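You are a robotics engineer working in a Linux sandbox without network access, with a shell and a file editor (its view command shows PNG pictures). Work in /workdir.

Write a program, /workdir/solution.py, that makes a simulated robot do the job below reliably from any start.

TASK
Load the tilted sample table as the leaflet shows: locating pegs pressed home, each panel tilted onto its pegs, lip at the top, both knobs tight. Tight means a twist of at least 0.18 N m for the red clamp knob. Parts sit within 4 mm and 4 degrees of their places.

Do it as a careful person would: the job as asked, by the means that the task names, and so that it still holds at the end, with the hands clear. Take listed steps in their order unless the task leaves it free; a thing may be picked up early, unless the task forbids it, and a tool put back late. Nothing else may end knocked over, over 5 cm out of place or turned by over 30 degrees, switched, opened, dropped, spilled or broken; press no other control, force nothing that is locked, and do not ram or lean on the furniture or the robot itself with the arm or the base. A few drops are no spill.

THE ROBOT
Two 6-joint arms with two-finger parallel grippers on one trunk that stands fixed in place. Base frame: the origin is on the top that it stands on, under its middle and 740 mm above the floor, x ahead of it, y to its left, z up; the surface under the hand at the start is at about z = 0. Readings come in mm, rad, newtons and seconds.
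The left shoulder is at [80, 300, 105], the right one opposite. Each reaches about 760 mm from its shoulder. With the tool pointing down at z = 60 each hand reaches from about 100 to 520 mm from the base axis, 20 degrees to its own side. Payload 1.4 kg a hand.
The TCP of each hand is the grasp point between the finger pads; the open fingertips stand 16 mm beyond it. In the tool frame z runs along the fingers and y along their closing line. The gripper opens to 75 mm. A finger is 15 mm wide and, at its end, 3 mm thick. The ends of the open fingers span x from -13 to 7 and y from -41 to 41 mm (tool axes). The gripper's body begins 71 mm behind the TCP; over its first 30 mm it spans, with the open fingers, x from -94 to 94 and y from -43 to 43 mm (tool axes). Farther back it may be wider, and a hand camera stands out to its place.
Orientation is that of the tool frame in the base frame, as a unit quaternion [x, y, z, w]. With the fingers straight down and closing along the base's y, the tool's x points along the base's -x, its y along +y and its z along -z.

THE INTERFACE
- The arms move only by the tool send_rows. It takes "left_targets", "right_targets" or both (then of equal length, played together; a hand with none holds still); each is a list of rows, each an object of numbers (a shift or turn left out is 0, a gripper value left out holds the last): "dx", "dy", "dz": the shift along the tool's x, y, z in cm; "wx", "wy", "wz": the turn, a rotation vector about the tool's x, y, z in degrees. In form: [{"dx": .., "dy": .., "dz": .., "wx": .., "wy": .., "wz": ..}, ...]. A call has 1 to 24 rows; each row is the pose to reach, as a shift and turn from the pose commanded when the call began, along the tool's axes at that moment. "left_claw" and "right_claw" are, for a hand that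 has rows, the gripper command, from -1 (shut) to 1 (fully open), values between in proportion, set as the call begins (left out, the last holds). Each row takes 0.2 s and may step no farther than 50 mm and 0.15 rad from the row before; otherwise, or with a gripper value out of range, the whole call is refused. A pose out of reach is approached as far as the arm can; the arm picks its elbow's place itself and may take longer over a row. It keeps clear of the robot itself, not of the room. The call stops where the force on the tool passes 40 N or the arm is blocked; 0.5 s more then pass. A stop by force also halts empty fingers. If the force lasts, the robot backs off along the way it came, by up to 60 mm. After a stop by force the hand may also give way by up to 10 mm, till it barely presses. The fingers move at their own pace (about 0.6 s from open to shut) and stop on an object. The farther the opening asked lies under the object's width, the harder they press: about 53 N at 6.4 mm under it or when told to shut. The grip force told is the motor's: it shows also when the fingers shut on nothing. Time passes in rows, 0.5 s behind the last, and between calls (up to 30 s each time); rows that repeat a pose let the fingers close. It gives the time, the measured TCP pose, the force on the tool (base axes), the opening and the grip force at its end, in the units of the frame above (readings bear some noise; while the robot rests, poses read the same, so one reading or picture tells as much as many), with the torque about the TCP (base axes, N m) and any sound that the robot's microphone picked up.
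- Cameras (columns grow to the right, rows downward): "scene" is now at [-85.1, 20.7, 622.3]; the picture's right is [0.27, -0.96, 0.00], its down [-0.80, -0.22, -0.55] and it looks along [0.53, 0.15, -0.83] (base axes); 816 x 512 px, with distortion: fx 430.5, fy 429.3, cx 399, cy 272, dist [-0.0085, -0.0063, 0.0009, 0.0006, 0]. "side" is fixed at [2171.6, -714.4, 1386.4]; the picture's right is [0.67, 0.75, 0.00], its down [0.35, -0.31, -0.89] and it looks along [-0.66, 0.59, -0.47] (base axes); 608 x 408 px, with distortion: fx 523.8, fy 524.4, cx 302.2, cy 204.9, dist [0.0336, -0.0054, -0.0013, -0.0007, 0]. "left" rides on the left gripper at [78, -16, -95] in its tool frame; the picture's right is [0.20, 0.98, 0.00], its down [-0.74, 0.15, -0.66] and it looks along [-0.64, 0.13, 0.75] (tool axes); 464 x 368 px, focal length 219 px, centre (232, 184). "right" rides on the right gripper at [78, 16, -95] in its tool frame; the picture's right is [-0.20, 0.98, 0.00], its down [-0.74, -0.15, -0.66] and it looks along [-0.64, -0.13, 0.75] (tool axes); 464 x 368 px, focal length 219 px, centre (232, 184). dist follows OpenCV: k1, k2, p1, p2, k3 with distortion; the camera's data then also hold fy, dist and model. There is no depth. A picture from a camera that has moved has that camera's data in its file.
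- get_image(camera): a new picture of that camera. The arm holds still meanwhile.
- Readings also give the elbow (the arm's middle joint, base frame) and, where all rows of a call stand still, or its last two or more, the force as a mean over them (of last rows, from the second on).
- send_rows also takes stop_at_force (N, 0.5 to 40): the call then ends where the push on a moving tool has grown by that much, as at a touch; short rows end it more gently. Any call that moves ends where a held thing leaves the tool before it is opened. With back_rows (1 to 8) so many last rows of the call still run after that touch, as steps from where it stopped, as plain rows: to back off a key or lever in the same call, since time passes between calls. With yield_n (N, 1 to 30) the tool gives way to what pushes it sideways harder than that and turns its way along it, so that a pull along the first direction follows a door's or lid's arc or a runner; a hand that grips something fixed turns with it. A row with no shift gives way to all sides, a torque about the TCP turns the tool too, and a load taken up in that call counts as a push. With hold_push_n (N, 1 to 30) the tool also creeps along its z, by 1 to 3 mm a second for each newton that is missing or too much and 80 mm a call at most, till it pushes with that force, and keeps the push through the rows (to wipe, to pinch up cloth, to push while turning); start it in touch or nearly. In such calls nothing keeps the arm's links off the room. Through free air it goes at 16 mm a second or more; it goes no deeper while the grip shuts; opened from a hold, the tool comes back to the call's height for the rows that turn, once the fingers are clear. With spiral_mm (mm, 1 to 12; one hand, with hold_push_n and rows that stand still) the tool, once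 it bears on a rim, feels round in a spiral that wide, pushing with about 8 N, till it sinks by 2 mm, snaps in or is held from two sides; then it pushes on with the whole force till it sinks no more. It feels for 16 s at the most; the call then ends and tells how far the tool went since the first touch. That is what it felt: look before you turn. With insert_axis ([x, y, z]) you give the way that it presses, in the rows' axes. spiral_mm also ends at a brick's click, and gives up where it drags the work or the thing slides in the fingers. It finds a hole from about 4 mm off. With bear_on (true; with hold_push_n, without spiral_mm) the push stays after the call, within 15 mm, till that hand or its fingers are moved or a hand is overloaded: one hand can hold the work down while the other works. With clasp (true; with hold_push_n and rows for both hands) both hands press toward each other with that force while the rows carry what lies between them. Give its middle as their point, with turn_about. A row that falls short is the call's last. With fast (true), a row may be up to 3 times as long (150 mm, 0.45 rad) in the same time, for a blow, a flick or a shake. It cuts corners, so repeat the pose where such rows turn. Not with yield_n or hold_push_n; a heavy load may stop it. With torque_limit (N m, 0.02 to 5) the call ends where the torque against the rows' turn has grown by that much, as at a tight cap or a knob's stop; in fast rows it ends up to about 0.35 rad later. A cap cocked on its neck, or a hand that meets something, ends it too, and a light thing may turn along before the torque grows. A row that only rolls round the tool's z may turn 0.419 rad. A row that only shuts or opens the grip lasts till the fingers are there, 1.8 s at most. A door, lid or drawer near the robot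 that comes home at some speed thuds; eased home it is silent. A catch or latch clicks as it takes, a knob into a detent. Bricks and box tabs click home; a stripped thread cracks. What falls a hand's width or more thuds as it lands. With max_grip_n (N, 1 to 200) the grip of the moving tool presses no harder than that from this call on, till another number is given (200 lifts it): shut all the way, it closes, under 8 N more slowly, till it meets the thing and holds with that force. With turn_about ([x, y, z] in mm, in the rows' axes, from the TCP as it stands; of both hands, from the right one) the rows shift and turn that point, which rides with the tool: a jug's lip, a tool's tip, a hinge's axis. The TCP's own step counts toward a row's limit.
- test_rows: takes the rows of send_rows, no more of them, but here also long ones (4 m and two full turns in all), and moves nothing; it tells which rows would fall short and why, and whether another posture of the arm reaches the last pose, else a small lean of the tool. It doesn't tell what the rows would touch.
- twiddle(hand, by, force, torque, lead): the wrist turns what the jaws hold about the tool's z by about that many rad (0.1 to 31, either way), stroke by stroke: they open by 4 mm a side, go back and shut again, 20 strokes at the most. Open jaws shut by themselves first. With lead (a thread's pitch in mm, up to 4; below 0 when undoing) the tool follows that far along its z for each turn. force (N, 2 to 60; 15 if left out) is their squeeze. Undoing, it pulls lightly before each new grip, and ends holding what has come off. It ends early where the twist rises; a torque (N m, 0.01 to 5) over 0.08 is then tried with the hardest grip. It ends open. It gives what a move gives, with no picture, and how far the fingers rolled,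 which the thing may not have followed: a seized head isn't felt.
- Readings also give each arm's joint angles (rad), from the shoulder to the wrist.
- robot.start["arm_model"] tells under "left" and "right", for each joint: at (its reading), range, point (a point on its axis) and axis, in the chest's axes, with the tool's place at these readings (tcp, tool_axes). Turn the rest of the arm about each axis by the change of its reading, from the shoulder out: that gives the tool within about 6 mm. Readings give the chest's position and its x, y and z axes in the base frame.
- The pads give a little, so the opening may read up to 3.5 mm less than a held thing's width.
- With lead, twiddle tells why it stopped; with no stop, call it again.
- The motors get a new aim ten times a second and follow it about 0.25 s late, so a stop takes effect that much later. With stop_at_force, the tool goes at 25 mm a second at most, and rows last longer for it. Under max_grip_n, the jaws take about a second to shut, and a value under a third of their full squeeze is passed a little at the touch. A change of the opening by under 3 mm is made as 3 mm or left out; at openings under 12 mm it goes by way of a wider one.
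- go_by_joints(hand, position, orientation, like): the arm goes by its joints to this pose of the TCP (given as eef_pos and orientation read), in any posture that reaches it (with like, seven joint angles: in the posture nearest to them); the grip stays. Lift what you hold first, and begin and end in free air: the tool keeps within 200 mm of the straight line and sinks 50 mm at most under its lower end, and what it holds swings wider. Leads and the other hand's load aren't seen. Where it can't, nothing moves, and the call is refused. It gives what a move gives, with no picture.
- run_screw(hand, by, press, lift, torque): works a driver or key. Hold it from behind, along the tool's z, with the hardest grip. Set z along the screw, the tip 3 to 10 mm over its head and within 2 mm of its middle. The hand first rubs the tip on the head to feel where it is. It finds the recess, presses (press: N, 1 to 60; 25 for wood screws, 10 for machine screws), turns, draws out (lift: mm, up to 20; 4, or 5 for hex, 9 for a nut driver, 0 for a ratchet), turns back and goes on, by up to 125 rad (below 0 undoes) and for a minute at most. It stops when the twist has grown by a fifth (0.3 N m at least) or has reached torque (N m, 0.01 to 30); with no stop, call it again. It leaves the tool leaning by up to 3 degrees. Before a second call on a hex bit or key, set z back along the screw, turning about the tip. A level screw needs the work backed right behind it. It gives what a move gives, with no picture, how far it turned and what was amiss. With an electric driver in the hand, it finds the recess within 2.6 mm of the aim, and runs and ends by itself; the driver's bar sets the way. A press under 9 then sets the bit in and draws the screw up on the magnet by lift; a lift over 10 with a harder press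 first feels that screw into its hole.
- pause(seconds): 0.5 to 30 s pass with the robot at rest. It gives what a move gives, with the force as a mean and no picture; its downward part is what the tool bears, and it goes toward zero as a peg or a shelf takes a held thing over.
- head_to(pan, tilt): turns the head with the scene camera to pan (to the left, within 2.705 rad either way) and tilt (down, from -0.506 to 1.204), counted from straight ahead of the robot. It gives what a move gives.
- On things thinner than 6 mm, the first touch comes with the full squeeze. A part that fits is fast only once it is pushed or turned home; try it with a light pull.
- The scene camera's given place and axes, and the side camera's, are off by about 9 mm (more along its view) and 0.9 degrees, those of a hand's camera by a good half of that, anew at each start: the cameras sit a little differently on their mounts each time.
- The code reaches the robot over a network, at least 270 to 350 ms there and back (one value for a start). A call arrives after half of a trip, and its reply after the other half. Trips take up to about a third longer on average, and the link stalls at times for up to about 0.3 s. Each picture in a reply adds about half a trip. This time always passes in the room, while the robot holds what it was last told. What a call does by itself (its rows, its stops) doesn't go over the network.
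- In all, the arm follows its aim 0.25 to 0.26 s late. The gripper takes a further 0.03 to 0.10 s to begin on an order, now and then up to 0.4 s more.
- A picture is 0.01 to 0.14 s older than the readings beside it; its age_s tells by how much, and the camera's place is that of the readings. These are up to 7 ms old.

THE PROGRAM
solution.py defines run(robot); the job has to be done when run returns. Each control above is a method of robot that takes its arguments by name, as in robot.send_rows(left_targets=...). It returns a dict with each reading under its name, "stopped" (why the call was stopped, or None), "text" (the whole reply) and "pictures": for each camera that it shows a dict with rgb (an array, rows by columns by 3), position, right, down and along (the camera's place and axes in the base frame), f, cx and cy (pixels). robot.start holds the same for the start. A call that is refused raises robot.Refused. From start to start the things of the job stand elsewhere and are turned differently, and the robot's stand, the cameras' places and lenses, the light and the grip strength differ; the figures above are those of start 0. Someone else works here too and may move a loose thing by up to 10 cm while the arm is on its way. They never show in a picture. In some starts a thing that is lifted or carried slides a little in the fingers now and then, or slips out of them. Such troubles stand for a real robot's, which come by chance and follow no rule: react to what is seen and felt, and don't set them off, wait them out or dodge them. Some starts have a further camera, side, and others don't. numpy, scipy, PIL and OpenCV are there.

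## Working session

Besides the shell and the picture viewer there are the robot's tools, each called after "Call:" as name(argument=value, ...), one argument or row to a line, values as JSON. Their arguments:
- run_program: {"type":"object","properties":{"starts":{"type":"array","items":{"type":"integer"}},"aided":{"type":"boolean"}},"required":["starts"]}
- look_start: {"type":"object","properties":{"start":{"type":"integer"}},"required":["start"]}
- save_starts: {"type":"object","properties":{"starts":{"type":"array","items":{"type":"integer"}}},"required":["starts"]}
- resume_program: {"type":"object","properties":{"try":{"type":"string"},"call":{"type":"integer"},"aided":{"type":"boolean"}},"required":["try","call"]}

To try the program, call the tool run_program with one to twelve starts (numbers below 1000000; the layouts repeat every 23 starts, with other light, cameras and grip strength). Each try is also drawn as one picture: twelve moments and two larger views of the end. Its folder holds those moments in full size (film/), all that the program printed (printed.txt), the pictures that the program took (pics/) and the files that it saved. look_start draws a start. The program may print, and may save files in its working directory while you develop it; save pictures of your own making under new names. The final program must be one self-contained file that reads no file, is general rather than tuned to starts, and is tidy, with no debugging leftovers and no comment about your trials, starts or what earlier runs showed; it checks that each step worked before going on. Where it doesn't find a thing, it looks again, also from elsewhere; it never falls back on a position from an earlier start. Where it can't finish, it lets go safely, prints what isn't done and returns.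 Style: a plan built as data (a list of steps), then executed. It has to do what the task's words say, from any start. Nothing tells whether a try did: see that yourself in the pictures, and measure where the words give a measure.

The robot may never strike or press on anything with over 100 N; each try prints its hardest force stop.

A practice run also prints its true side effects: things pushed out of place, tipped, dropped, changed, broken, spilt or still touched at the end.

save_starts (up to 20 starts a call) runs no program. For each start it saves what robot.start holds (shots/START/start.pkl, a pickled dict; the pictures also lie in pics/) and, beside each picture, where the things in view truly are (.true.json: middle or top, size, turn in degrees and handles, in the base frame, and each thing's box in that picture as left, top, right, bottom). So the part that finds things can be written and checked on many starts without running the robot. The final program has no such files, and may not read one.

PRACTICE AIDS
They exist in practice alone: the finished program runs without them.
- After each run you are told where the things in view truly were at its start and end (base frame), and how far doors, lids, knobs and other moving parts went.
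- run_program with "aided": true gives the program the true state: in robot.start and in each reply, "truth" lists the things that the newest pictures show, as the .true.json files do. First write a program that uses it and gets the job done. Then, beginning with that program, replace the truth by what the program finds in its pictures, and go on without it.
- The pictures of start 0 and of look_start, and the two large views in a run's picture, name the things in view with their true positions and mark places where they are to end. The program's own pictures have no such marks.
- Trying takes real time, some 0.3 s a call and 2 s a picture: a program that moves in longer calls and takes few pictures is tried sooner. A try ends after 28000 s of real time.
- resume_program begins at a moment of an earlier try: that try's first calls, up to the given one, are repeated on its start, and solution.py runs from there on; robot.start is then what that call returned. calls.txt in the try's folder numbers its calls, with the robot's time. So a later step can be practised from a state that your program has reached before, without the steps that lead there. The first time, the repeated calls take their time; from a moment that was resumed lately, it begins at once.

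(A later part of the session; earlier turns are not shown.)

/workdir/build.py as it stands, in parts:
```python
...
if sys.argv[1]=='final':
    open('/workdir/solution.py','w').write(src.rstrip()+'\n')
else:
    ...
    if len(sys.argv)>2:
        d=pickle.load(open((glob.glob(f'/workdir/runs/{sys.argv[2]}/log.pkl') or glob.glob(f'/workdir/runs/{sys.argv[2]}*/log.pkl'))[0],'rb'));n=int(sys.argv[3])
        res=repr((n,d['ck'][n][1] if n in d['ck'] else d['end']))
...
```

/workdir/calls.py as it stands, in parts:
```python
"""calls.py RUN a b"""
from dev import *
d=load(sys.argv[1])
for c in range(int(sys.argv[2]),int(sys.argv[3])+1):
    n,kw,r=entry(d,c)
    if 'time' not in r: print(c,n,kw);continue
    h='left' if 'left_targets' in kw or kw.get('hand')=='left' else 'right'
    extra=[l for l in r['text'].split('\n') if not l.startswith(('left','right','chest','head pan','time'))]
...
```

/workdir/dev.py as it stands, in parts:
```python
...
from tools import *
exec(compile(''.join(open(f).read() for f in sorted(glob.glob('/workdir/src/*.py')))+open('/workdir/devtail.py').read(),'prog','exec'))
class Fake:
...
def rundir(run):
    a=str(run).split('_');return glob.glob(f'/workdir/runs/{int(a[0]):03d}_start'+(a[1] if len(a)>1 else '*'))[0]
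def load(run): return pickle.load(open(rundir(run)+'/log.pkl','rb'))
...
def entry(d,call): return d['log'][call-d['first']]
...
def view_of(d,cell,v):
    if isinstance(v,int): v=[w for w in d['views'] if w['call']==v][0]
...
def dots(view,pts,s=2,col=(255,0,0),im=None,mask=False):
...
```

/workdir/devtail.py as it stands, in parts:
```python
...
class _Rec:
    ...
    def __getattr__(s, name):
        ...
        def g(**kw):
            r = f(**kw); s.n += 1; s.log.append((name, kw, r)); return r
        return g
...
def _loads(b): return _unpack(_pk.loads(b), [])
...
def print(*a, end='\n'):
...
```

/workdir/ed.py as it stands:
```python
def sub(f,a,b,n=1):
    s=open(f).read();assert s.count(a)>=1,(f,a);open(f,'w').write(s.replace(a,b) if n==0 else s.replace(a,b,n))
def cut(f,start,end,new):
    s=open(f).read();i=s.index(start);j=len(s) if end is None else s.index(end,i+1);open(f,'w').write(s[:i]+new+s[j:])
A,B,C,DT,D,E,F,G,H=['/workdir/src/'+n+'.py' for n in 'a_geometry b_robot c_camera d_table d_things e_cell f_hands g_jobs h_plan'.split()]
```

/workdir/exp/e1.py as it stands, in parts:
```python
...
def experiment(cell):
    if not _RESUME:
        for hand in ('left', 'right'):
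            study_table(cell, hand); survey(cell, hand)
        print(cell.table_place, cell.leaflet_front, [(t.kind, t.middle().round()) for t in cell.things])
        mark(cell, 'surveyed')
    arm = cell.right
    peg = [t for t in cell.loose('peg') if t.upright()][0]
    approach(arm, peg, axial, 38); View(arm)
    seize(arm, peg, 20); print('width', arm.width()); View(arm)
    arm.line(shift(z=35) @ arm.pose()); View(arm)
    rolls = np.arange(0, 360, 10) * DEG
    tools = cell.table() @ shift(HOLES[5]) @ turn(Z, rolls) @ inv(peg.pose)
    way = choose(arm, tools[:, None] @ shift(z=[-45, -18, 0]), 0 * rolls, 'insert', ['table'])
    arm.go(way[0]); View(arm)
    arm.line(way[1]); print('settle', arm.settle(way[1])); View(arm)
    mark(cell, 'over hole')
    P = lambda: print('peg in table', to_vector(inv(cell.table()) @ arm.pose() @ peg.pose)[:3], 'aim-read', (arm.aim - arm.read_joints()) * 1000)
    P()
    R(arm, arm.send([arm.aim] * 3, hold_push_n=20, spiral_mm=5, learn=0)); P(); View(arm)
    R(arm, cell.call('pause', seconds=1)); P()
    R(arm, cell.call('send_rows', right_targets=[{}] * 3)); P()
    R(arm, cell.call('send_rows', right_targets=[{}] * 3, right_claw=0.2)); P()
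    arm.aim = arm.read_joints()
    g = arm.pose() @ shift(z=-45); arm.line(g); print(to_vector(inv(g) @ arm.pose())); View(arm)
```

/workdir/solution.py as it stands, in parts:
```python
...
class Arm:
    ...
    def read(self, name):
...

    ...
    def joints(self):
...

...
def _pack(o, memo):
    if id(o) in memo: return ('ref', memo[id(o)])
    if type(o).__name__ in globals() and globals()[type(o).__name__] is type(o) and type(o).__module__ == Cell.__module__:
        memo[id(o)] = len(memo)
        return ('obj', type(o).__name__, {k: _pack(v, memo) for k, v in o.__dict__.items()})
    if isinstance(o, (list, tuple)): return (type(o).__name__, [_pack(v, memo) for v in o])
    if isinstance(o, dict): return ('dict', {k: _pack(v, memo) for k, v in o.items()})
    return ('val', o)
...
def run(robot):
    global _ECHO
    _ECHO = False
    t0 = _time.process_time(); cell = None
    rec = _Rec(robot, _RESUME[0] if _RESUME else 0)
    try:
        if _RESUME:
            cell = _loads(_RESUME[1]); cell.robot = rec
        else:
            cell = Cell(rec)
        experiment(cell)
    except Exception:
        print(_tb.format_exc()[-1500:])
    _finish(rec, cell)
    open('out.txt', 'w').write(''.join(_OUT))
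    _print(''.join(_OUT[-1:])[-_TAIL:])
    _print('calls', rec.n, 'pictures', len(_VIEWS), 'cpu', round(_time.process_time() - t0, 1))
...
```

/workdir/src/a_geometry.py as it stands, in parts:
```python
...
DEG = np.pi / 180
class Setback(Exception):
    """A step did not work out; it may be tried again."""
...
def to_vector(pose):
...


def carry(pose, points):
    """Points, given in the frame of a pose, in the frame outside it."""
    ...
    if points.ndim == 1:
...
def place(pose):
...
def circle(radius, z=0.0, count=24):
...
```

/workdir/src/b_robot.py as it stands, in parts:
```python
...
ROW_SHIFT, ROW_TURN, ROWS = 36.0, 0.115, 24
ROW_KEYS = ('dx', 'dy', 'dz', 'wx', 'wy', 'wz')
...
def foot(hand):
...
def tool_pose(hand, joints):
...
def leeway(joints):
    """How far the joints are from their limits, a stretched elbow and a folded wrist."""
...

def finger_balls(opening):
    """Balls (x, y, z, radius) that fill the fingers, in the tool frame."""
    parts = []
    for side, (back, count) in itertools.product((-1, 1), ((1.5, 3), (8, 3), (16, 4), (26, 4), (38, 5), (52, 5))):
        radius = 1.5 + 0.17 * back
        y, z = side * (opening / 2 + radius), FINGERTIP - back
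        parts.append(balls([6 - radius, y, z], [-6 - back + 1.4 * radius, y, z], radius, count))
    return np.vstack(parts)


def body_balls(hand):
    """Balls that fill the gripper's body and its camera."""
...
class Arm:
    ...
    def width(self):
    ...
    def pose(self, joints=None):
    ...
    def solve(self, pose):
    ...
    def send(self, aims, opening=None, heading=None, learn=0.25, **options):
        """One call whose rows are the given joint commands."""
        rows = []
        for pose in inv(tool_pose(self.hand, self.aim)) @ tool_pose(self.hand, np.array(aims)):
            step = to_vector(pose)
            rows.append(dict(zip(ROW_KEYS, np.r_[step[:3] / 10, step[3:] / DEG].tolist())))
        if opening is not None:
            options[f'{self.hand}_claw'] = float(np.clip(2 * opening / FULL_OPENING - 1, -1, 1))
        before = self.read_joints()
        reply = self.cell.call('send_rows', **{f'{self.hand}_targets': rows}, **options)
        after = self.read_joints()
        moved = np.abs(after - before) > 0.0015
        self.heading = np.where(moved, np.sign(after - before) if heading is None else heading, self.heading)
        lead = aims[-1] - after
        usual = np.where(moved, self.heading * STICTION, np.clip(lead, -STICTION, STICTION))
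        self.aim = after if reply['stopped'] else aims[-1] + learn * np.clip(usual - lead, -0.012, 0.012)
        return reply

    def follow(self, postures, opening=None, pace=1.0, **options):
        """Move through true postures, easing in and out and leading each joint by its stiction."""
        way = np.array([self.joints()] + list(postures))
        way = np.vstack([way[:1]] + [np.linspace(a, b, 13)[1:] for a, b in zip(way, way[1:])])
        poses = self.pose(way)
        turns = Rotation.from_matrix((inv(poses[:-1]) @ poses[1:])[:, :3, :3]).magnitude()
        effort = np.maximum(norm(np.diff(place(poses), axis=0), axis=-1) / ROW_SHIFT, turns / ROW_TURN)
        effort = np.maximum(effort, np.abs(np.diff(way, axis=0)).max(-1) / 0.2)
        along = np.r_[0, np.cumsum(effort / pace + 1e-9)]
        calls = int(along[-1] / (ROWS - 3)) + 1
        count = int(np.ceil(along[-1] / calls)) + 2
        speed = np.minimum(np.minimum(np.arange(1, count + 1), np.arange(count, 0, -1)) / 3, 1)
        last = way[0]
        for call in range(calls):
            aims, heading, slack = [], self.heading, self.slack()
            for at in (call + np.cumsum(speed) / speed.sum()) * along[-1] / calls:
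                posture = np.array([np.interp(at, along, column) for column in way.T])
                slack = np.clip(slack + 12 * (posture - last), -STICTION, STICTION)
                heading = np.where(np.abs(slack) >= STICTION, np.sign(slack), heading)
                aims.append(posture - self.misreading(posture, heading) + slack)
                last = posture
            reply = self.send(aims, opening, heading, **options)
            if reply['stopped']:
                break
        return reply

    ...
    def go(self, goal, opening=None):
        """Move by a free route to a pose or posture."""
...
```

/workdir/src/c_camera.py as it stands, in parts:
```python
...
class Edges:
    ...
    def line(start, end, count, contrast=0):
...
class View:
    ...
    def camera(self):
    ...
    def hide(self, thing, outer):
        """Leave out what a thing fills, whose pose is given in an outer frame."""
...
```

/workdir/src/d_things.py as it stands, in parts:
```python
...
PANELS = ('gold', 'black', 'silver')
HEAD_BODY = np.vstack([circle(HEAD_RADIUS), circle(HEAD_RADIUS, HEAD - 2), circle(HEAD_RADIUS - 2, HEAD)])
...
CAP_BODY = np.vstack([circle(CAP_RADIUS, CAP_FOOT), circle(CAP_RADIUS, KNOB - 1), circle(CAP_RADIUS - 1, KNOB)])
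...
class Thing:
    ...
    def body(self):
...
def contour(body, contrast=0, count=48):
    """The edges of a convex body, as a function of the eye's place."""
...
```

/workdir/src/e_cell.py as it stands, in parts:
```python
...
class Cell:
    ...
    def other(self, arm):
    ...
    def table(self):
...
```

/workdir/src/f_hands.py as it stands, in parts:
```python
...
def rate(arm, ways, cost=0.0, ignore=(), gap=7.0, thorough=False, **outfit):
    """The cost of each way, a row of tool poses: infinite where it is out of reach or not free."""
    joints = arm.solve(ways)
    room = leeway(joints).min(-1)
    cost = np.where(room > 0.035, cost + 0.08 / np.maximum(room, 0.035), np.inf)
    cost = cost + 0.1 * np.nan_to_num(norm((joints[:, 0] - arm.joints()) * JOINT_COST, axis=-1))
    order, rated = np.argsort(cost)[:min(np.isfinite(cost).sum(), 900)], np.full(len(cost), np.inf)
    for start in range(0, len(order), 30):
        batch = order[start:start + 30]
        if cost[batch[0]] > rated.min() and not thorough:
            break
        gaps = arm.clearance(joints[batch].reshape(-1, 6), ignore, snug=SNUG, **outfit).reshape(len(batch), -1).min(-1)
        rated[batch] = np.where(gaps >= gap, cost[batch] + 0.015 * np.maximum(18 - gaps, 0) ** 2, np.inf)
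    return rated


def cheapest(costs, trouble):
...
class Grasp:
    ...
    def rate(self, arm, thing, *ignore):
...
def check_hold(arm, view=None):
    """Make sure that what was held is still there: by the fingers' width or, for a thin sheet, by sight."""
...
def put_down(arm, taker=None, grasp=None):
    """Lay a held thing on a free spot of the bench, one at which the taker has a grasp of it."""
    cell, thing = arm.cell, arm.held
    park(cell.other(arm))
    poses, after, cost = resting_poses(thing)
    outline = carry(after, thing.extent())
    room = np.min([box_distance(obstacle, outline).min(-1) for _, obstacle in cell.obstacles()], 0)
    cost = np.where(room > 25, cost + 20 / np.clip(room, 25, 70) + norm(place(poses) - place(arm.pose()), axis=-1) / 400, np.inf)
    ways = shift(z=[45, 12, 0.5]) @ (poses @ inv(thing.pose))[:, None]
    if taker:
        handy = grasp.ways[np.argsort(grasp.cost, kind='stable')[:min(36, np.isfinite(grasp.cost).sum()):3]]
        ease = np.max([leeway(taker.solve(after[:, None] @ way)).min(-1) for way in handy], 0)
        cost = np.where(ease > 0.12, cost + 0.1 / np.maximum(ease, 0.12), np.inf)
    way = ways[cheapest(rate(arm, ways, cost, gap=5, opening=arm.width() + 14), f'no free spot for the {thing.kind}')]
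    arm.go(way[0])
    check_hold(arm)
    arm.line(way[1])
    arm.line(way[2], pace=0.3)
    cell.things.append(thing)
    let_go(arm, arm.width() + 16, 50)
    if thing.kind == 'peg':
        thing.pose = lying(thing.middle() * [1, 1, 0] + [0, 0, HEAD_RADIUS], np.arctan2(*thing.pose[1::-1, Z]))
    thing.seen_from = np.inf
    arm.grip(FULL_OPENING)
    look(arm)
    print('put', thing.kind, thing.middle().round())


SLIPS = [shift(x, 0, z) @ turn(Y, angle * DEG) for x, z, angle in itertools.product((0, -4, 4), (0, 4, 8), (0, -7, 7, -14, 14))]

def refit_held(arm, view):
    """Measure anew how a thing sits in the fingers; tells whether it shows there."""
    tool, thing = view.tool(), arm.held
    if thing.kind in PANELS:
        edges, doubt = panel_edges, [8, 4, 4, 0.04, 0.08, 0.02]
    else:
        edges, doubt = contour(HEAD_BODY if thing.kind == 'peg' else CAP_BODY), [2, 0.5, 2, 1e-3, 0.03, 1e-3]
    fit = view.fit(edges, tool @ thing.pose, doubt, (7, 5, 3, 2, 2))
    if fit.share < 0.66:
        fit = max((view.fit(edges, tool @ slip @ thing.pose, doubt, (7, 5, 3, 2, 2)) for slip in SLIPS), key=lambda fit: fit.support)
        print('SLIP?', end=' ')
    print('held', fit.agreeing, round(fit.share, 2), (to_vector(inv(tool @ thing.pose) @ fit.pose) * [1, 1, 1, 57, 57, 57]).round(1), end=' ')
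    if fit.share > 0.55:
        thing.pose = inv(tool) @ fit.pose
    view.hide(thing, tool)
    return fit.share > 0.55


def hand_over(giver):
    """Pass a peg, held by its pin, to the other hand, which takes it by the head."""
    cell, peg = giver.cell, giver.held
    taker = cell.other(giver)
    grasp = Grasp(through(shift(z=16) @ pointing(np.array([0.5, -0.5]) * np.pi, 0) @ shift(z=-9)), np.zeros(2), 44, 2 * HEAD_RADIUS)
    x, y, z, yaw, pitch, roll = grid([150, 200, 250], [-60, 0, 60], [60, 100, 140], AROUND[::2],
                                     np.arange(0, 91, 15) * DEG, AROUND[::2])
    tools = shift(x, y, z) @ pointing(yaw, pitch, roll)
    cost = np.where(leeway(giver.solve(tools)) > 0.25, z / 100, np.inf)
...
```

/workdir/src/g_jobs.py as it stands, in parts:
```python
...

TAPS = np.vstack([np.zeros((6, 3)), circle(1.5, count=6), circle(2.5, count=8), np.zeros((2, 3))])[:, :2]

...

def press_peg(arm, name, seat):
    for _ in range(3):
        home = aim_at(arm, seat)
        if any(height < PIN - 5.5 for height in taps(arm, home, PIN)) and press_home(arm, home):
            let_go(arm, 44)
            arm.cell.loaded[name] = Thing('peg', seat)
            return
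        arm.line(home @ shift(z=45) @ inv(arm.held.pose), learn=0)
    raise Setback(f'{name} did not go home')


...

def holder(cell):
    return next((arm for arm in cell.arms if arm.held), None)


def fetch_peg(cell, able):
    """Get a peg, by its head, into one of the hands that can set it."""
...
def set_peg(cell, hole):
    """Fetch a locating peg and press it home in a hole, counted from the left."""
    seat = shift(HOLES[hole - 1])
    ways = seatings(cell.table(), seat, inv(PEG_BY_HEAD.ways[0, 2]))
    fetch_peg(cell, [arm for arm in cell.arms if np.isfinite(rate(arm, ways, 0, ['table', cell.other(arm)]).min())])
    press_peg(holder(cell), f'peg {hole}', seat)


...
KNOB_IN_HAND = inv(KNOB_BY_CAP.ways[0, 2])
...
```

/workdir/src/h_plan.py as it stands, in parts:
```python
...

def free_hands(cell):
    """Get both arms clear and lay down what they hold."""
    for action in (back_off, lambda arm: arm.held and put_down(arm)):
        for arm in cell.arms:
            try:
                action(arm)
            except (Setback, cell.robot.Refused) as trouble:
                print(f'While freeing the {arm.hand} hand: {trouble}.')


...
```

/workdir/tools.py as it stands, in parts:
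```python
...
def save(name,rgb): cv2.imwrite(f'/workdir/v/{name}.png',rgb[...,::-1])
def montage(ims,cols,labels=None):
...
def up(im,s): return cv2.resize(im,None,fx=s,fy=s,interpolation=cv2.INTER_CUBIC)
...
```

```bash
cd /workdir && tail -n +6 runs/040_start3/out.txt | cut -c1-700 | head -90
```

```text
--- press peg 6 home call 66 t 141.2 real 180
[344.99 100.69   0.  ] 592.0 [('gol', [397.0, 462.0, 31.0]), ('sil', [202.0, 401.0, 32.0]), ('kno', [426.0, -218.0, 19.0]), ('peg', [229.0, -18.0, 10.0]), ('blo', [278.0, -219.0, 19.0]), ('peg', [146.0, -182.0, 10.0]), ('peg', [304.0, -219.0, 31.0]), ('peg', [182.0, -79.0, 10.0]), ('bla', [541.0, -164.0, 32.0]), ('peg', [305.0, -271.0, 31.0]), ('peg', [333.0, -401.0, 9.0]), ('kno', [472.0, -347.0, 21.0])]
held 12 0.8 [-0.3 -0.2  0.4  0.  -0.  -0. ] table 105 0.93 [-0.4  0.1  0.4] tap0 [-0.1  0.8  7.4] 5.9 18 [0.1 0.1 0.7]  25 [ 0.4  0.1 -4.3] snap right [-0.3  0.3 -3. ]
--- press peg 5 home call 85 t 174.8 real 226
held 13 0.87 [-0.5 -0.3  0.8  0.   0.1 -0. ] table 139 0.84 [-0.3 -0.2  0.4] tap0 [-0.1  0.4  8.5] 5.9 18 [ 0.6 -0.   0.2]  25 [ 1.2  0.3 -4.6] snap right [ 0.1  0.1 -3.3]
--- press peg 4 home call 101 t 206.2 real 276
held 28 0.82 [ 0.2 -0.2  1.3  0.   0.   0. ] handover 47 0.9791666666666666 [ 1.34 -1.35 -3.62]
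held 12 0.71 [-0.8  0.4  0.3 -0.  -0.   0. ] table 145 0.8 [ 1.1  0.6 -0.6] tap0 [-1.   1.2 13.2] 13.0 tap1 [-1.4 -0.3 10. ] 8.4 18 [-0.5 -0.5  3.4]  25 [-0.6  0.9 -1.9] snap left [-1.5 -0.6 -0.7]
--- press peg 3 home call 132 t 264.0 real 369
held 24 0.69 [ 0.6  1.1  1.9 -0.   0.3  0. ] handover 45 0.9375 [-1.23  0.72 -3.31]
held 20 1.0 [-2.  -0.3 -0.7  0.  -0.1  0. ] table 122 0.88 [-0.  -0.4 -0.7] tap0 [-0.6 -0.7 11.3] 7.4 18 [-1.8  0.1 -3. ] snap right [-3.5  0.4 -3.3]
--- press peg 2 home call 163 t 334.9 real 480
held 24 0.73 [ 1.1  1.   0.6 -0.   0.3  0. ] handover 44 0.9166666666666666 [-0.39 -0.3  -3.96]
held 18 1.0 [-1.4 -0.2 -1.1  0.  -0.3  0. ] table 175 0.88 [-0.7 -0.6 -0.2] tap0 [-0.7 -0.   8.2] 1.5 18 [ 0.9  0.  -6.3] snap right [ 1.6  0.  -4.3]
--- press peg 1 home call 198 t 416.9 real 603
put peg [ 338. -397.   11.]
held 29 0.88 [-0.4 -0.4  0.8  0.   0.1 -0. ] handover 43 0.8958333333333334 [-0.27 -2.43 -2.8 ]
held 13 0.72 [-2.   0.4 -0.3 -0.  -0.1  0. ] table 111 0.88 [-0.4  0.7  0.2] tap0 [-4.7 -0.3 11.5] 12.9 tap1 [-0.4 -1.2  8.4] 6.4 18 [-0.7  0.4  3.1]  25 [-2.1 -0.6 -2.5] snap left [-0.4 -0.6 -0.9]
--- tilt the gold panel onto its pegs call 243 t 511.3 real 744
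lip [2, 2, 0, 1] [ 0.28 -0.14 -0.32] w 2.7 1.9 1.9 1.9 1.9
held 313 0.99 [ 1.9  1.4  1.8  0.1 -0.2 -0.4] held 239 0.75 [-0.  -0.  -0.1 -0.4  0.   0. ] table 48 0.8 [-0.1  0.7 -0.4] [ 0.2 25.6 40.5 12.2 -0.6 -0.3] [-1.2 15.7 10.8 12.1 -0.3 -0.1] held 311 0.98 [-0.4 -0.2  1.5 -0.5  0.  -0.2] table 38 0.75 [-0.9  1.2  0.4] flat [-0.6 -0.2 -1.3 -0.5 -0.2 -0.2]
table 94 0.82 [-0.8  1.5  0.5] final 344 0.96 [-0.6 -0.3 -0.6 -0.5  0.1 -0.2]
--- tilt the black panel onto its pegs call 270 t 557.0 real 819
lip [2, 3, 1, 5] [-0.08  0.21  0.73] w 6.3 4.2 2.1 1.3 1.3
held 235 0.72 [ 1.7  0.2 -0.7 -0.1  0.6  0.2] SLIP? held 203 0.62 [ 0.  -0.  -0.2  0.1  0.   0. ] table 58 0.88 [-0.6 -1.  -0.7] [ 0.5 22.4 40.5 11.6  0.1  0.1] [ 0.4 13.   8.6 12.1  0.5  0.5] SLIP? held 226 0.7 [ 0.1 -0.1  0.7 -0.4  0.4  0. ] table 53 0.83 [-0.6 -0.1 -0.6] flat [-0.5 -0.1  0.1 -1.   0.4 -0.5]
table 81 0.84 [ 0.2 -0.1 -0.3] final 308 0.83 [-0.4 -0.4 -1.  -1.1 -0.1 -0.2]
--- tilt the silver panel onto its pegs call 300 t 615.7 real 905
lip [2, 2, 0, 0] [-0.36 -0.34  1.79] w 1.9 1.5 1.5
held 318 0.99 [-0.8  1.4 -0.6 -0.1 -0.1 -0.4] held 268 0.84 [-0.   0.   0.1 -0.  -0.   0. ] table 12 1.0 [-0.9  0.3  0.4] [-1.5 25.4 41.5 11.7  0.2  0.2] [-0.2 16.8  9.2 12.2 -0.2 -0.2] held 315 0.98 [-0.1 -0.   0.1 -0.1  0.1 -0.1] table 38 0.79 [-1.2  0.5 -0.2] flat [ 0.8  0.1 -1.1 -0.1 -0.2  0.7]
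table 52 0.84 [-0.4  0.4  0. ] final 347 0.95 [ 0.4 -0.3 -1.3 -0.5 -0.   0.3]
--- start the left knob call 326 t 666.1 real 987
put knob [232. -34.  19.]
SLIP? held 20 0.95 [-7.6  0.3  3.5 -0.  14.   0. ] table 51 0.85 [-0.4  0.9 -0.6] tap0 [-3.  -0.4  5.3] 6.2 turned [-3.   2.6  6. ] rise 12.2
tap1 [-3.4 -0.   5.2] 5.6 turned [-3.7  3.3  5.7] rise 12.9
tap2 [-1.5  0.7  5.5] 6.6 turned [-0.5  3.1  6.4] rise 12.5
tap3 [-1.   0.6  5.8] 6.5 turned [-0.6  3.1  6.1] rise 12.8
tap4 [-0.7 -0.5  6.2] 6.7 turned [-1.9  1.2  6. ] rise 13.3
tap5 [ 0.1 -0.5  6.2] 6.5 turned [-0.2  1.1  6.5] rise 13.1
tap6 [ 0.3 -0.5  6.2] 6.1 turned [-0.9  0.9  6. ] rise 12.7
tap7 [0.2 0.7 5.6] 6.0 turned [0.7 0.7 6.3] rise 12.8
tap8 [-1.7  0.9  5.4] 5.3 turned [-1.9  2.9  5.6] rise 12.2
tap9 [-0.3 -0.1  5.6] 5.7 turned [0.6 1.2 6.1] rise 12.7
tap10 [-1.2 -1.5  4.8] 5.7 turned [-1.5 -0.   5.6] rise 12.2
tap11 [ 1.3 -1.   5.7] 5.8 turned [-0.2 -0.4  5.6] rise 12.1
tap12 [ 4.3 -0.6  6.4] 6.8 turned [ 2.5 -0.3  6. ] rise 13.4
tap13 [-1.3  1.4  5.1] 5.4 turned [-0.6  3.   5.3] rise 12.6
tap14 [0.5 2.6 5.2] 6.0 turned [1.3 3.6 5.3] rise 12.9
tap15 [-4.3  2.2  4.3] 4.6 turned [-2.8  4.8  5.1] rise 13.1
tap16 [-0.3  0.2  5.5] 5.5 turned [-0.6  1.6  5.4] rise 13.2
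tap17 [-1.8 -1.7  4.9] 5.4 turned [-2.5  0.9  4.9] rise 12.9
tap18 [ 2.7 -3.6  5.5] 5.9 turned [-0.1 -2.1  5.4] rise 13.0
tap19 [ 0.9 -1.7  5.5] 5.0 turned [-0.9 -0.8  4.8] rise 11.9
tap20 [-0.9  0.7  5.1] 5.2 turned [-0.8  1.9  4.8] rise 12.6
tap21 [1.2 0.7 4.9] 5.1 turned [1.4 0.7 5.1] rise 12.7
held 17 0.74 [ 0.9  0.3  0.1 -0.   0.7  0. ] table 36 0.78 [0.8 1.  1.1] tap0 [-3.5  0.5  3.2] 3.9 turned [-2.6  3.7  3.3] rise 12.6
tap1 [-1.9 -0.   3.4] 3.4 turned [-1.1  1.8  3.2] rise 12.4
tap2 [0.1 0.1 3.7] 3.6 turned [-1.   1.5  2.9] rise 12.3
tap3 [-5.2 -0.1  1.3] 1.1 turned [-3.3  4.5  1.2] rise 1.4
--- tighten the left knob call 492 t 1043.2 real 1579
table 76 0.93 [-1.2  0.9  0.2] (-0.05 -0.13) (0.00 -0.04) (0.01 -0.03) (-0.07 -0.02) (0.07 -0.04) (0.03 -0.06) (-0.08 -0.07) (-0.01 -0.04) (0.00 -0.04) (-0.02 -0.11) (-0.09 -0.06) (0.04 -0.06) (0.05 -0.01) (0.06 -0.04) (0.45 0.54) tight 25 2.0
--- start the right knob call 563 t 1228.6 real 1840
held 21 0.91 [-2.5 -0.1 -1.1  0.  -0.4  0. ] table 103 0.84 [ 0.4 -0.4 -0.3] tap0 [-0.9 -0.2 -0.8] -1.7 turned [-0.7  0.8 -1.8] rise 1.6
--- tighten the right knob call 581 t 1267.3 real 1898
table 71 0.84 [ 0.3  0.1 -0.3] (0.02 -0.05) (-0.05 -0.02) (-0.04 -0.10) (0.08 -0.09) (-0.01 -0.03) (0.05 -0.10) (0.07 -0.12) (0.01 -0.05) (0.03 -0.03) (0.08 -0.09) (0.11 -0.09) (0.04 -0.04) (0.08 -0.08) (0.07 -0.02) (0.34 0.41) (0.64 0.65) tight 25 2.0
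ALL DONE 1449.5
setbacks: [] DONE
```

```bash
cd /workdir && export OMP_NUM_THREADS=1; python3 - <<'E'
from dev import *
d=load('40_3')
vs=[v for v in d['views'] if 326<v['call']<590]
print([v['call'] for v in vs])
ims=[up(entry(d,v['call'])[2]['pictures'][v['hand']]['rgb'][90:250,150:330],2.6) for v in vs]
save('a',montage(ims,4,[f"{v['call']}{v['hand'][0]}" for v in vs]))
E
python3 calls.py 40_3 326 356 | cut -c1-140
```

```text
[331, 343, 348, 356, 469, 494, 567, 573, 583]
326 get_image {'camera': 'left'}
327 send_rows l 670.2 13 {} [384.2, 312.9, 265.5] F [3.0, -1.1, 2.4]  w 75.0 []
328 send_rows l 673.7 13 {} [233.0, 442.2, 274.5] F [3.3, -0.7, 5.4]  w 75.0 []
329 send_rows r 677.4 14 {'right_claw': 1.0} [340.5, -381.7, 190.2] F [-4.1, -0.3, -1.8]  w 75.0 []
330 send_rows r 681.0 14 {'right_claw': 1.0} [411.0, -225.3, 81.8] F [-5.1, -2.1, -0.8]  w 75.0 []
331 get_image {'camera': 'right'}
332 send_rows r 683.5 4 {'right_claw': 0.39} [411.6, -224.6, 47.4] F [-2.3, -1.6, 1.4]  w 52.1 []
333 send_rows r 684.8 2 {} [410.5, -224.9, 45.9] F [1.4, -0.2, 1.7]  w 52.1 []
334 send_rows r 686.4 4 {} [411.1, -226.9, 27.6] F [1.4, 0.7, 3.0]  w 52.1 []
335 send_rows r 688.0 3 {'max_grip_n': 200, 'right_claw': -1.0} [410.9, -227.2, 26.4] F [-0.9, 0.2, 1.6] [0.02, 0.73, 2.1] w 30.2 []
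336 send_rows r 689.7 4 {} [410.6, -225.7, 60.0] F [-0.2, -0.7, -3.5]  w 30.2 []
337 send_rows r 694.3 13 {} [227.1, -49.1, 74.3] F [-0.8, -3.7, -3.0]  w 30.2 []
338 send_rows r 695.9 4 {} [226.1, -50.4, 40.1] F [0.2, 0.2, 0.7]  w 30.2 []
339 send_rows r 697.5 4 {} [225.5, -49.8, 29.0] F [0.5, 1.5, 4.6]  w 30.2 []
340 send_rows r 699.2 3 {'max_grip_n': 200, 'right_claw': 0.23} [225.4, -49.8, 27.2] F [0.6, 0.7, 2.0] [1.03, 1.65, 2.3] w 46.2 []
341 send_rows r 701.0 5 {} [228.3, -51.4, 76.1] F [-0.9, 1.0, -2.7]  w 46.2 []
342 send_rows r 702.7 3 {'max_grip_n': 200, 'right_claw': 1.0} [228.4, -51.7, 78.8] F [-1.6, -0.5, -2.6] [-1.22, -0.56, -2.25] w 75.0 []
343 get_image {'camera': 'right'}
344 send_rows r 707.7 17 {} [349.0, -270.8, 216.0] F [2.7, 1.5, 2.8]  w 75.0 []
345 send_rows r 712.0 17 {} [226.1, -437.6, 267.2] F [1.5, -0.9, 5.5]  w 75.0 []
346 send_rows l 716.5 18 {'left_claw': 1.0} [342.9, 258.9, 226.1] F [-5.7, 2.0, -6.4]  w 75.0 []
347 send_rows l 721.0 18 {'left_claw': 1.0} [220.2, -25.8, 84.6] F [-1.6, 8.4, -3.2]  w 75.0 []
348 get_image {'camera': 'left'}
349 send_rows l 723.3 4 {'left_claw': 0.39} [220.0, -24.4, 49.7] F [-1.3, -1.3, 2.4]  w 52.1 []
350 send_rows l 724.6 2 {} [221.2, -23.3, 47.5] F [-0.8, 0.7, 1.8]  w 52.1 []
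351 send_rows l 726.2 4 {} [219.6, -25.0, 29.5] F [0.5, 0.7, 1.4]  w 52.1 []
352 send_rows l 727.9 3 {'max_grip_n': 200, 'left_claw': -1.0} [219.6, -24.9, 28.1] F [1.4, -2.9, 3.5] [1.29, -2.54, 2.96] w 30.0 []
353 send_rows l 729.5 4 {} [221.1, -23.6, 61.1] F [-1.8, 4.5, -3.8]  w 30.0 []
354 send_rows l 733.2 14 {} [299.5, 98.8, 140.2] F [2.3, -3.7, 1.1]  w 30.0 []
355 send_rows l 737.0 14 {} [333.7, 167.6, 182.5] F [4.4, -2.6, 3.6]  w 30.0 []
356 get_image {'camera': 'left'}
```

View /workdir/v/a.png

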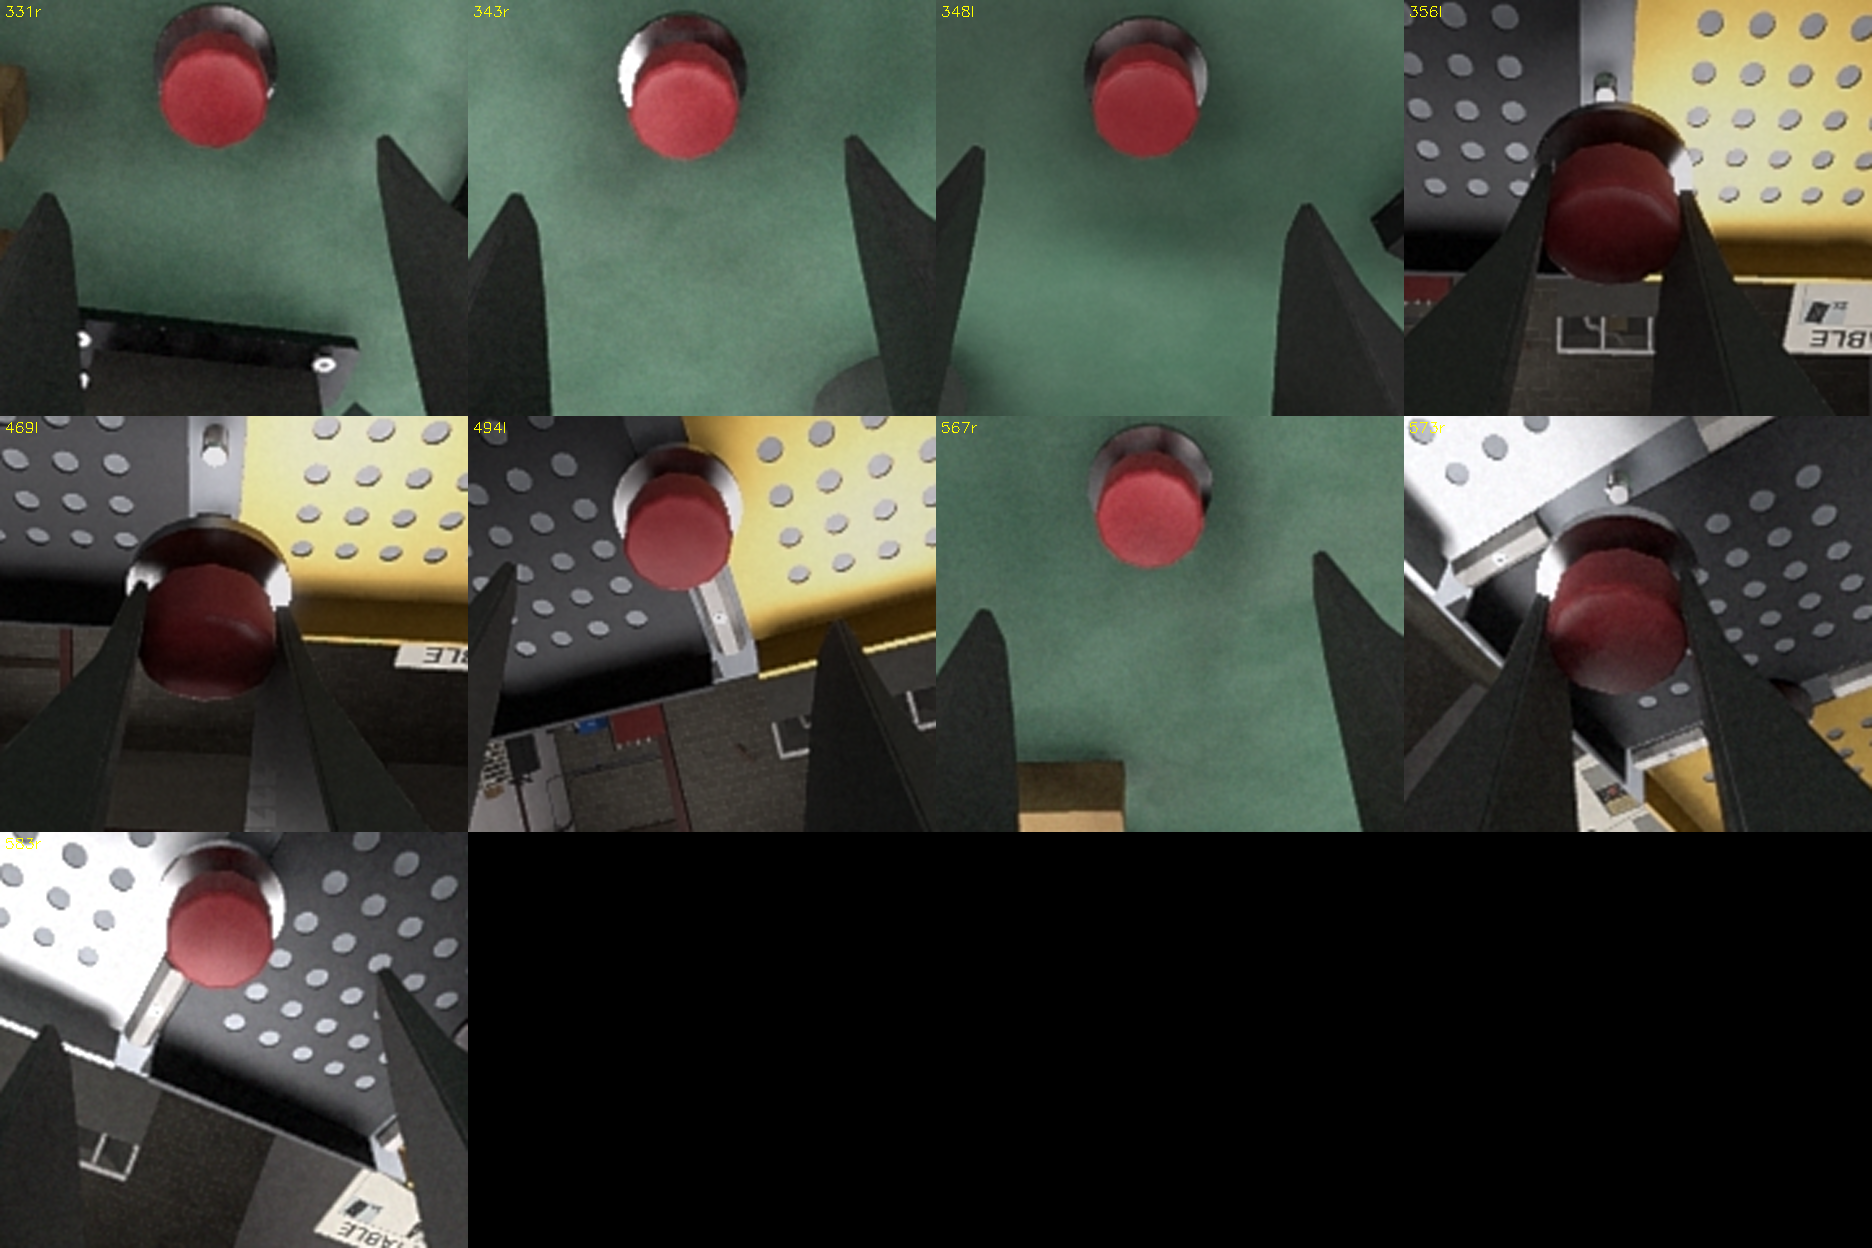

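```bash
cd /workdir && cat > replay.py <<'E'
"""replay(run, upto): the run's own program on its logged replies, stopping before call upto+1; gives (namespace, cell, traceback frames)"""
import pickle,glob,sys,numpy as np
class Halt(BaseException): pass
def replay(run,upto,start=None,source=None):
    a=str(run).split('_');folder=glob.glob(f'/workdir/runs/{int(a[0]):03d}_start'+(a[1] if len(a)>1 else '*'))[0]
    d=pickle.load(open(folder+'/log.pkl','rb'));ns={'__name__':'prog'}
    import types;m=types.ModuleType('prog');sys.modules['prog']=m;ns=m.__dict__
    exec(compile(source or open(folder+'/solution.py').read(),'prog','exec'),ns)
    ck=max(k for k in d['ck'] if k<=upto) if start is None else start
    class R:
        class Refused(Exception): pass
        n=ck
        def __getattr__(s,name):
            def g(**kw):
                if s.n>=upto: s.last=(name,kw);raise Halt()
                s.n+=1;e=d['log'][s.n-d['first']];assert e[0]==name,(s.n,e[0],name);return e[2]
            return g
    cell=ns['_loads'](d['ck'][ck][1]);cell.robot=R();ns['_ECHO']=False
    try: ns['experiment'](cell)
    except Halt:
        tb=sys.exc_info()[2];fr=[]
        while tb: fr.append(tb.tb_frame);tb=tb.tb_next
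        return ns,cell,{f.f_code.co_name:f.f_locals for f in fr}
E
export OMP_NUM_THREADS=1; python3 calls.py 40_1 177 183 | cut -c1-150; python3 - <<'E'
from replay import *
ns,c,fr=replay('40_1',180)
print(list(fr));print(c.robot.last[1].get('right_targets')[:3]);a=c.right
print(a.joints(),a.aim,ns['leeway'](a.joints()));print(fr['send']['aims'][:3])
E
```

```text
177 send_rows r 344.1 3 {} [364.4, 178.0, 90.6] F [-6.5, -5.3, 4.7]  w 18.5 []
178 send_rows r 345.6 3 {} [347.1, 176.4, 88.7] F [2.3, 2.7, -1.4]  w 18.5 []
179 send_rows r 347.6 6 {} [359.1, 176.8, 86.9] F [-5.2, -7.7, 0.0]  w 18.5 []
180 send_rows r 349.0 3 {} [360.3, 176.3, 86.5] F [-3.0, 6.9, 7.1]  w 18.5 []
181 send_rows l 350.8 3 {'max_grip_n': 200, 'left_claw': 0.17} [236.0, 446.5, 280.4] F [0.9, -1.8, -0.8] [0.36, -0.32, -1.51] w 44.4 []
182 send_rows r 358.1 15 {} [491.3, -132.6, 296.4] F [1.9, 1.9, 0.7]  w 18.5 []
183 send_rows r 361.9 15 {} [227.7, -442.8, 271.7] F [3.8, 2.3, 3.5]  w 18.5 []
['replay', 'experiment', 'carry_out', 'set_peg', 'press_peg', '<genexpr>', 'taps', 'line', 'follow', 'send', 'call', 'g']
[{'dx': 0.4476089956486987, 'dy': 1.9874496866250866, 'dz': -4.58795706625975, 'wx': -4.384983773740739, 'wy': 3.2980464060125874, 'wz': 0.8650734197318621}, {'dx': 0.30347681893233014, 'dy': 2.060290000373237, 'dz': -5.301129673533166, 'wx': -4.622651802616401, 'wy': 3.261461574759791, 'wz': 1.3033472387514413}, {'dx': 0.2473132118472819, 'dy': 2.0617029237073154, 'dz': -5.63508557526464, 'wx': -4.695167750280402, 'wy': 3.236888233849762, 'wz': 1.47815933586365}]
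[1.14 0.86 0.9  0.98 2.28 1.68] [1.11 0.88 0.94 1.   2.33 1.67] 0.3512464624774183
[array([1.16, 0.83, 0.89, 1.03, 2.3 , 1.68]), array([1.17, 0.82, 0.89, 1.04, 2.31, 1.69]), array([1.17, 0.82, 0.89, 1.05, 2.31, 1.7 ])]
```

```bash
cd /workdir && python3 - <<'E'
from ed import *
cut(B,'''        """One call whose rows are the given joint commands."""''',"        if opening is not None:",'''        """One call whose rows are the given joint commands, with more between where they lie far apart."""
        way = np.array([self.aim, *aims])
        if np.isnan(way).any():
            raise Setback(f'out of reach for the {self.hand} arm')
        parts = np.ceil(row_lengths(tool_pose(self.hand, way)) / (3.5 if options.get('fast') else 1.2) + 1e-9).astype(int)
        way = np.vstack([np.linspace(a, b, count + 1)[1:] for a, b, count in zip(way, way[1:], parts)])
        steps = np.array([to_vector(pose) for pose in inv(tool_pose(self.hand, self.aim)) @ tool_pose(self.hand, way)])
        rows = [dict(zip(ROW_KEYS, step.tolist())) for step in steps / [10, 10, 10, DEG, DEG, DEG]]
''')
sub(B,'''        poses = self.pose(way)
        turns = Rotation.from_matrix((inv(poses[:-1]) @ poses[1:])[:, :3, :3]).magnitude()
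        effort = np.maximum(norm(np.diff(place(poses), axis=0), axis=-1) / ROW_SHIFT, turns / ROW_TURN)
        effort = np.maximum(effort, np.abs(np.diff(way, axis=0)).max(-1) / 0.2)
''','''        effort = np.maximum(row_lengths(self.pose(way)), np.abs(np.diff(way, axis=0)).max(-1) / 0.2)
''')
sub(B,"calls = int(along[-1] / (ROWS - 3)) + 1","calls = int(along[-1] / (ROWS - 4)) + 1")
sub(B,"def finger_balls(",'''def row_lengths(poses):
    """The steps from each pose to the next, counted in rows."""
    turns = Rotation.from_matrix((inv(poses[:-1]) @ poses[1:])[:, :3, :3]).magnitude()
    return np.maximum(norm(np.diff(place(poses), axis=0), axis=-1) / ROW_SHIFT, turns / ROW_TURN)


def finger_balls(''')
sub(F,'''    cost = np.where(room > 0.035, cost''','''    body = body_balls(arm.hand)
    height = (ways[..., Z, :3] @ body[:, :3].T + ways[..., Z, 3:] - body[:, 3]).min((1, 2))
    cost = np.where((room > 0.035) & (height > gap), cost''')
cut(F,"    if taker:\n        handy","    arm.go(way[0])\n    check_hold(arm)\n    arm.line(way[1])",'''    if taker:
        handy = grasp.ways[np.argsort(grasp.cost, kind='stable')[:min(36, np.isfinite(grasp.cost).sum()):6]]
        ease = np.max([leeway(taker.solve(after[:, None] @ way)).min(-1) for way in handy], 0)
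        cost = np.where(ease > 0.15, cost + 0.1 / np.maximum(ease, 0.15), np.inf)
    cost = rate(arm, ways, cost, gap=5, thorough=bool(taker), opening=arm.width() + 14)
    if taker:
        cost = np.min([rate(taker, after[:, None] @ way, cost, [arm], 8, opening=grasp.opening + 16) for way in handy], 0)
    way = ways[cheapest(cost, f'no free spot for the {thing.kind}')]
''')
cut(F,"def refit_held(","def hand_over",'''def refit_held(arm, view):
    """Measure anew how a thing sits in the fingers; tells whether it shows there."""
    tool, thing, image = view.tool(), arm.held, view.rgb
    if thing.kind in PANELS:
        edges, doubt = panel_edges, [8, 4, 4, 0.04, 0.08, 0.02]
    else:
        edges, doubt = contour(HEAD_BODY), [2, 0.5, 2, 1e-3, 0.03, 1e-3]
    if thing.kind == 'knob':
        edges, image = contour(CAP_BODY, -1), 150 * (image[..., 0] - image[..., 1]) / (image[..., 0] + image[..., 1] + 20)

    def fit_from(slip):
        return view.fit(edges, tool @ slip @ thing.pose, doubt, (7, 5, 3, 2, 2), image)

    fit = fit_from(np.eye(4))
    if fit.share < 0.66:
        fit = max(map(fit_from, SLIPS), key=lambda fit: fit.support - 0.1 * norm(place(fit.pose - tool @ thing.pose)))
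        print('SLIP?', end=' ')
    print('held', fit.agreeing, round(fit.share, 2), (to_vector(inv(tool @ thing.pose) @ fit.pose) * [1, 1, 1, 57, 57, 57]).round(1), end=' ')
    if fit.share > 0.55:
        thing.pose = inv(tool) @ fit.pose
    view.hide(thing, tool)
    return fit.share > 0.55


''')
sub(G,"TAPS = np.vstack([np.zeros((6, 3)), circle(1.5, count=6), circle(2.5, count=8), np.zeros((2, 3))])[:, :2]","TAPS = np.vstack([np.zeros((4, 3)), circle(1.5, count=5), circle(2.8, count=7)])[:, :2]")
sub(G,'''def press_peg(arm, name, seat):
    for _ in range(3):''','''def press_peg(arm, name, seat):
    for _ in range(2):''')
sub(G,'''    fetch_peg(cell, [arm for arm in cell.arms if np.isfinite(rate(arm, ways, 0, ['table', cell.other(arm)]).min())])
''','''    fetch_peg(cell, [arm for arm in cell.arms if np.isfinite(rate(arm, ways, 0, ['table', cell.other(arm)]).min())
                     and norm((place(cell.table() @ seat) - foot(arm.hand))[:2]) < STEADY_REACH])
''')
sub(G,"def holder(cell):",'''STEADY_REACH = 560.0    # beyond this an arm sets a pin down too unsteadily


def holder(cell):''')
sub(H,'''            free_hands(cell)
    return False''','''            free_hands(cell)
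            if holder(cell):
                break
    return False''')
sub('devtail.py','''            r = f(**kw); s.n += 1; s.log.append((name, kw, r)); return r''','''            try: r = f(**kw)
            except s.Refused as e: print('REFUSED', s.n, e); raise
            s.n += 1; s.log.append((name, kw, r)); return r''')
E
export OMP_NUM_THREADS=1; cat > t5.py <<'E'
from replay import *
from dev import *
import dev
for run,calls in (('40_3',(356,469,573)),):
    for call in calls:
        ns,c,fr=replay(run,call-1)
        d=load(run);c2=dev._loads(ns['_freeze'](c));c2.robot=Fake(None)
        v=view_of(d,c2,call);refit_held(v.arm,v);print()
E
python3 t5.py
```

```text
held 17 0.74 [-1.8  0.4 -0.6 -0.  -0.3 -0. ] 
held 20 0.87 [ 0.4  0.2 -0.6 -0.   0.4 -0. ] 
SLIP? held 21 0.88 [-2.   0.2 -0.1 -0.  -7.2 -0. ] 
```

```bash
cd /workdir && export OMP_NUM_THREADS=1; cat > t5.py <<'E'
from replay import *
from dev import *
import dev
ims=[]
for run,calls in (('40_3',(356,469,573)),('40_2',None)):
    d=load(run)
    if calls is None: calls=[v['call'] for v in d['views'] if v['call']>447 and 25<v['opening']<35]
    for call in calls:
        ns,c,fr=replay(run,call-1)
        c2=dev._loads(ns['_freeze'](c));c2.robot=Fake(None)
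        v=view_of(d,c2,call);a=v.arm;a.held.pose=KNOB_IN_HAND.copy()
        im=v.rgb;ch=150*(im[...,0]-im[...,1])/(im[...,0]+im[...,1]+20)
        P=v.tool()@a.held.pose
        e=contour(CAP_BODY,-1)(carry(inv(P),place(v.camera())))
        ims.append(dots(v,carry(P,e.points),4,(0,255,0),up(np.dstack([np.clip(ch*2+40,0,255).astype(np.uint8)]*3),4))[440:880,720:1160])
        refit_held(a,v);print()
        P=v.tool()@a.held.pose
        ims.append(dots(v,carry(P,np.vstack([e.points,circle(20,3),circle(20,0)])),4,(0,255,0))[440:880,720:1160])
save('a',montage(ims,4))
E
python3 t5.py
```

```text
held 17 0.74 [-1.4  0.4 -0.2 -0.  -0.2 -0. ] 
SLIP? held 21 0.91 [-5.9  0.3  1.7 -0.  13.6  0. ] 
held 17 0.74 [-1.3  0.3 -0.1 -0.  -0.6 -0. ] 
held 20 0.95 [-0.6 -0.  -0.1  0.  -0.3 -0. ] 
held 16 0.73 [-1.7  0.2  0.4 -0.  -0.6 -0. ] 
```

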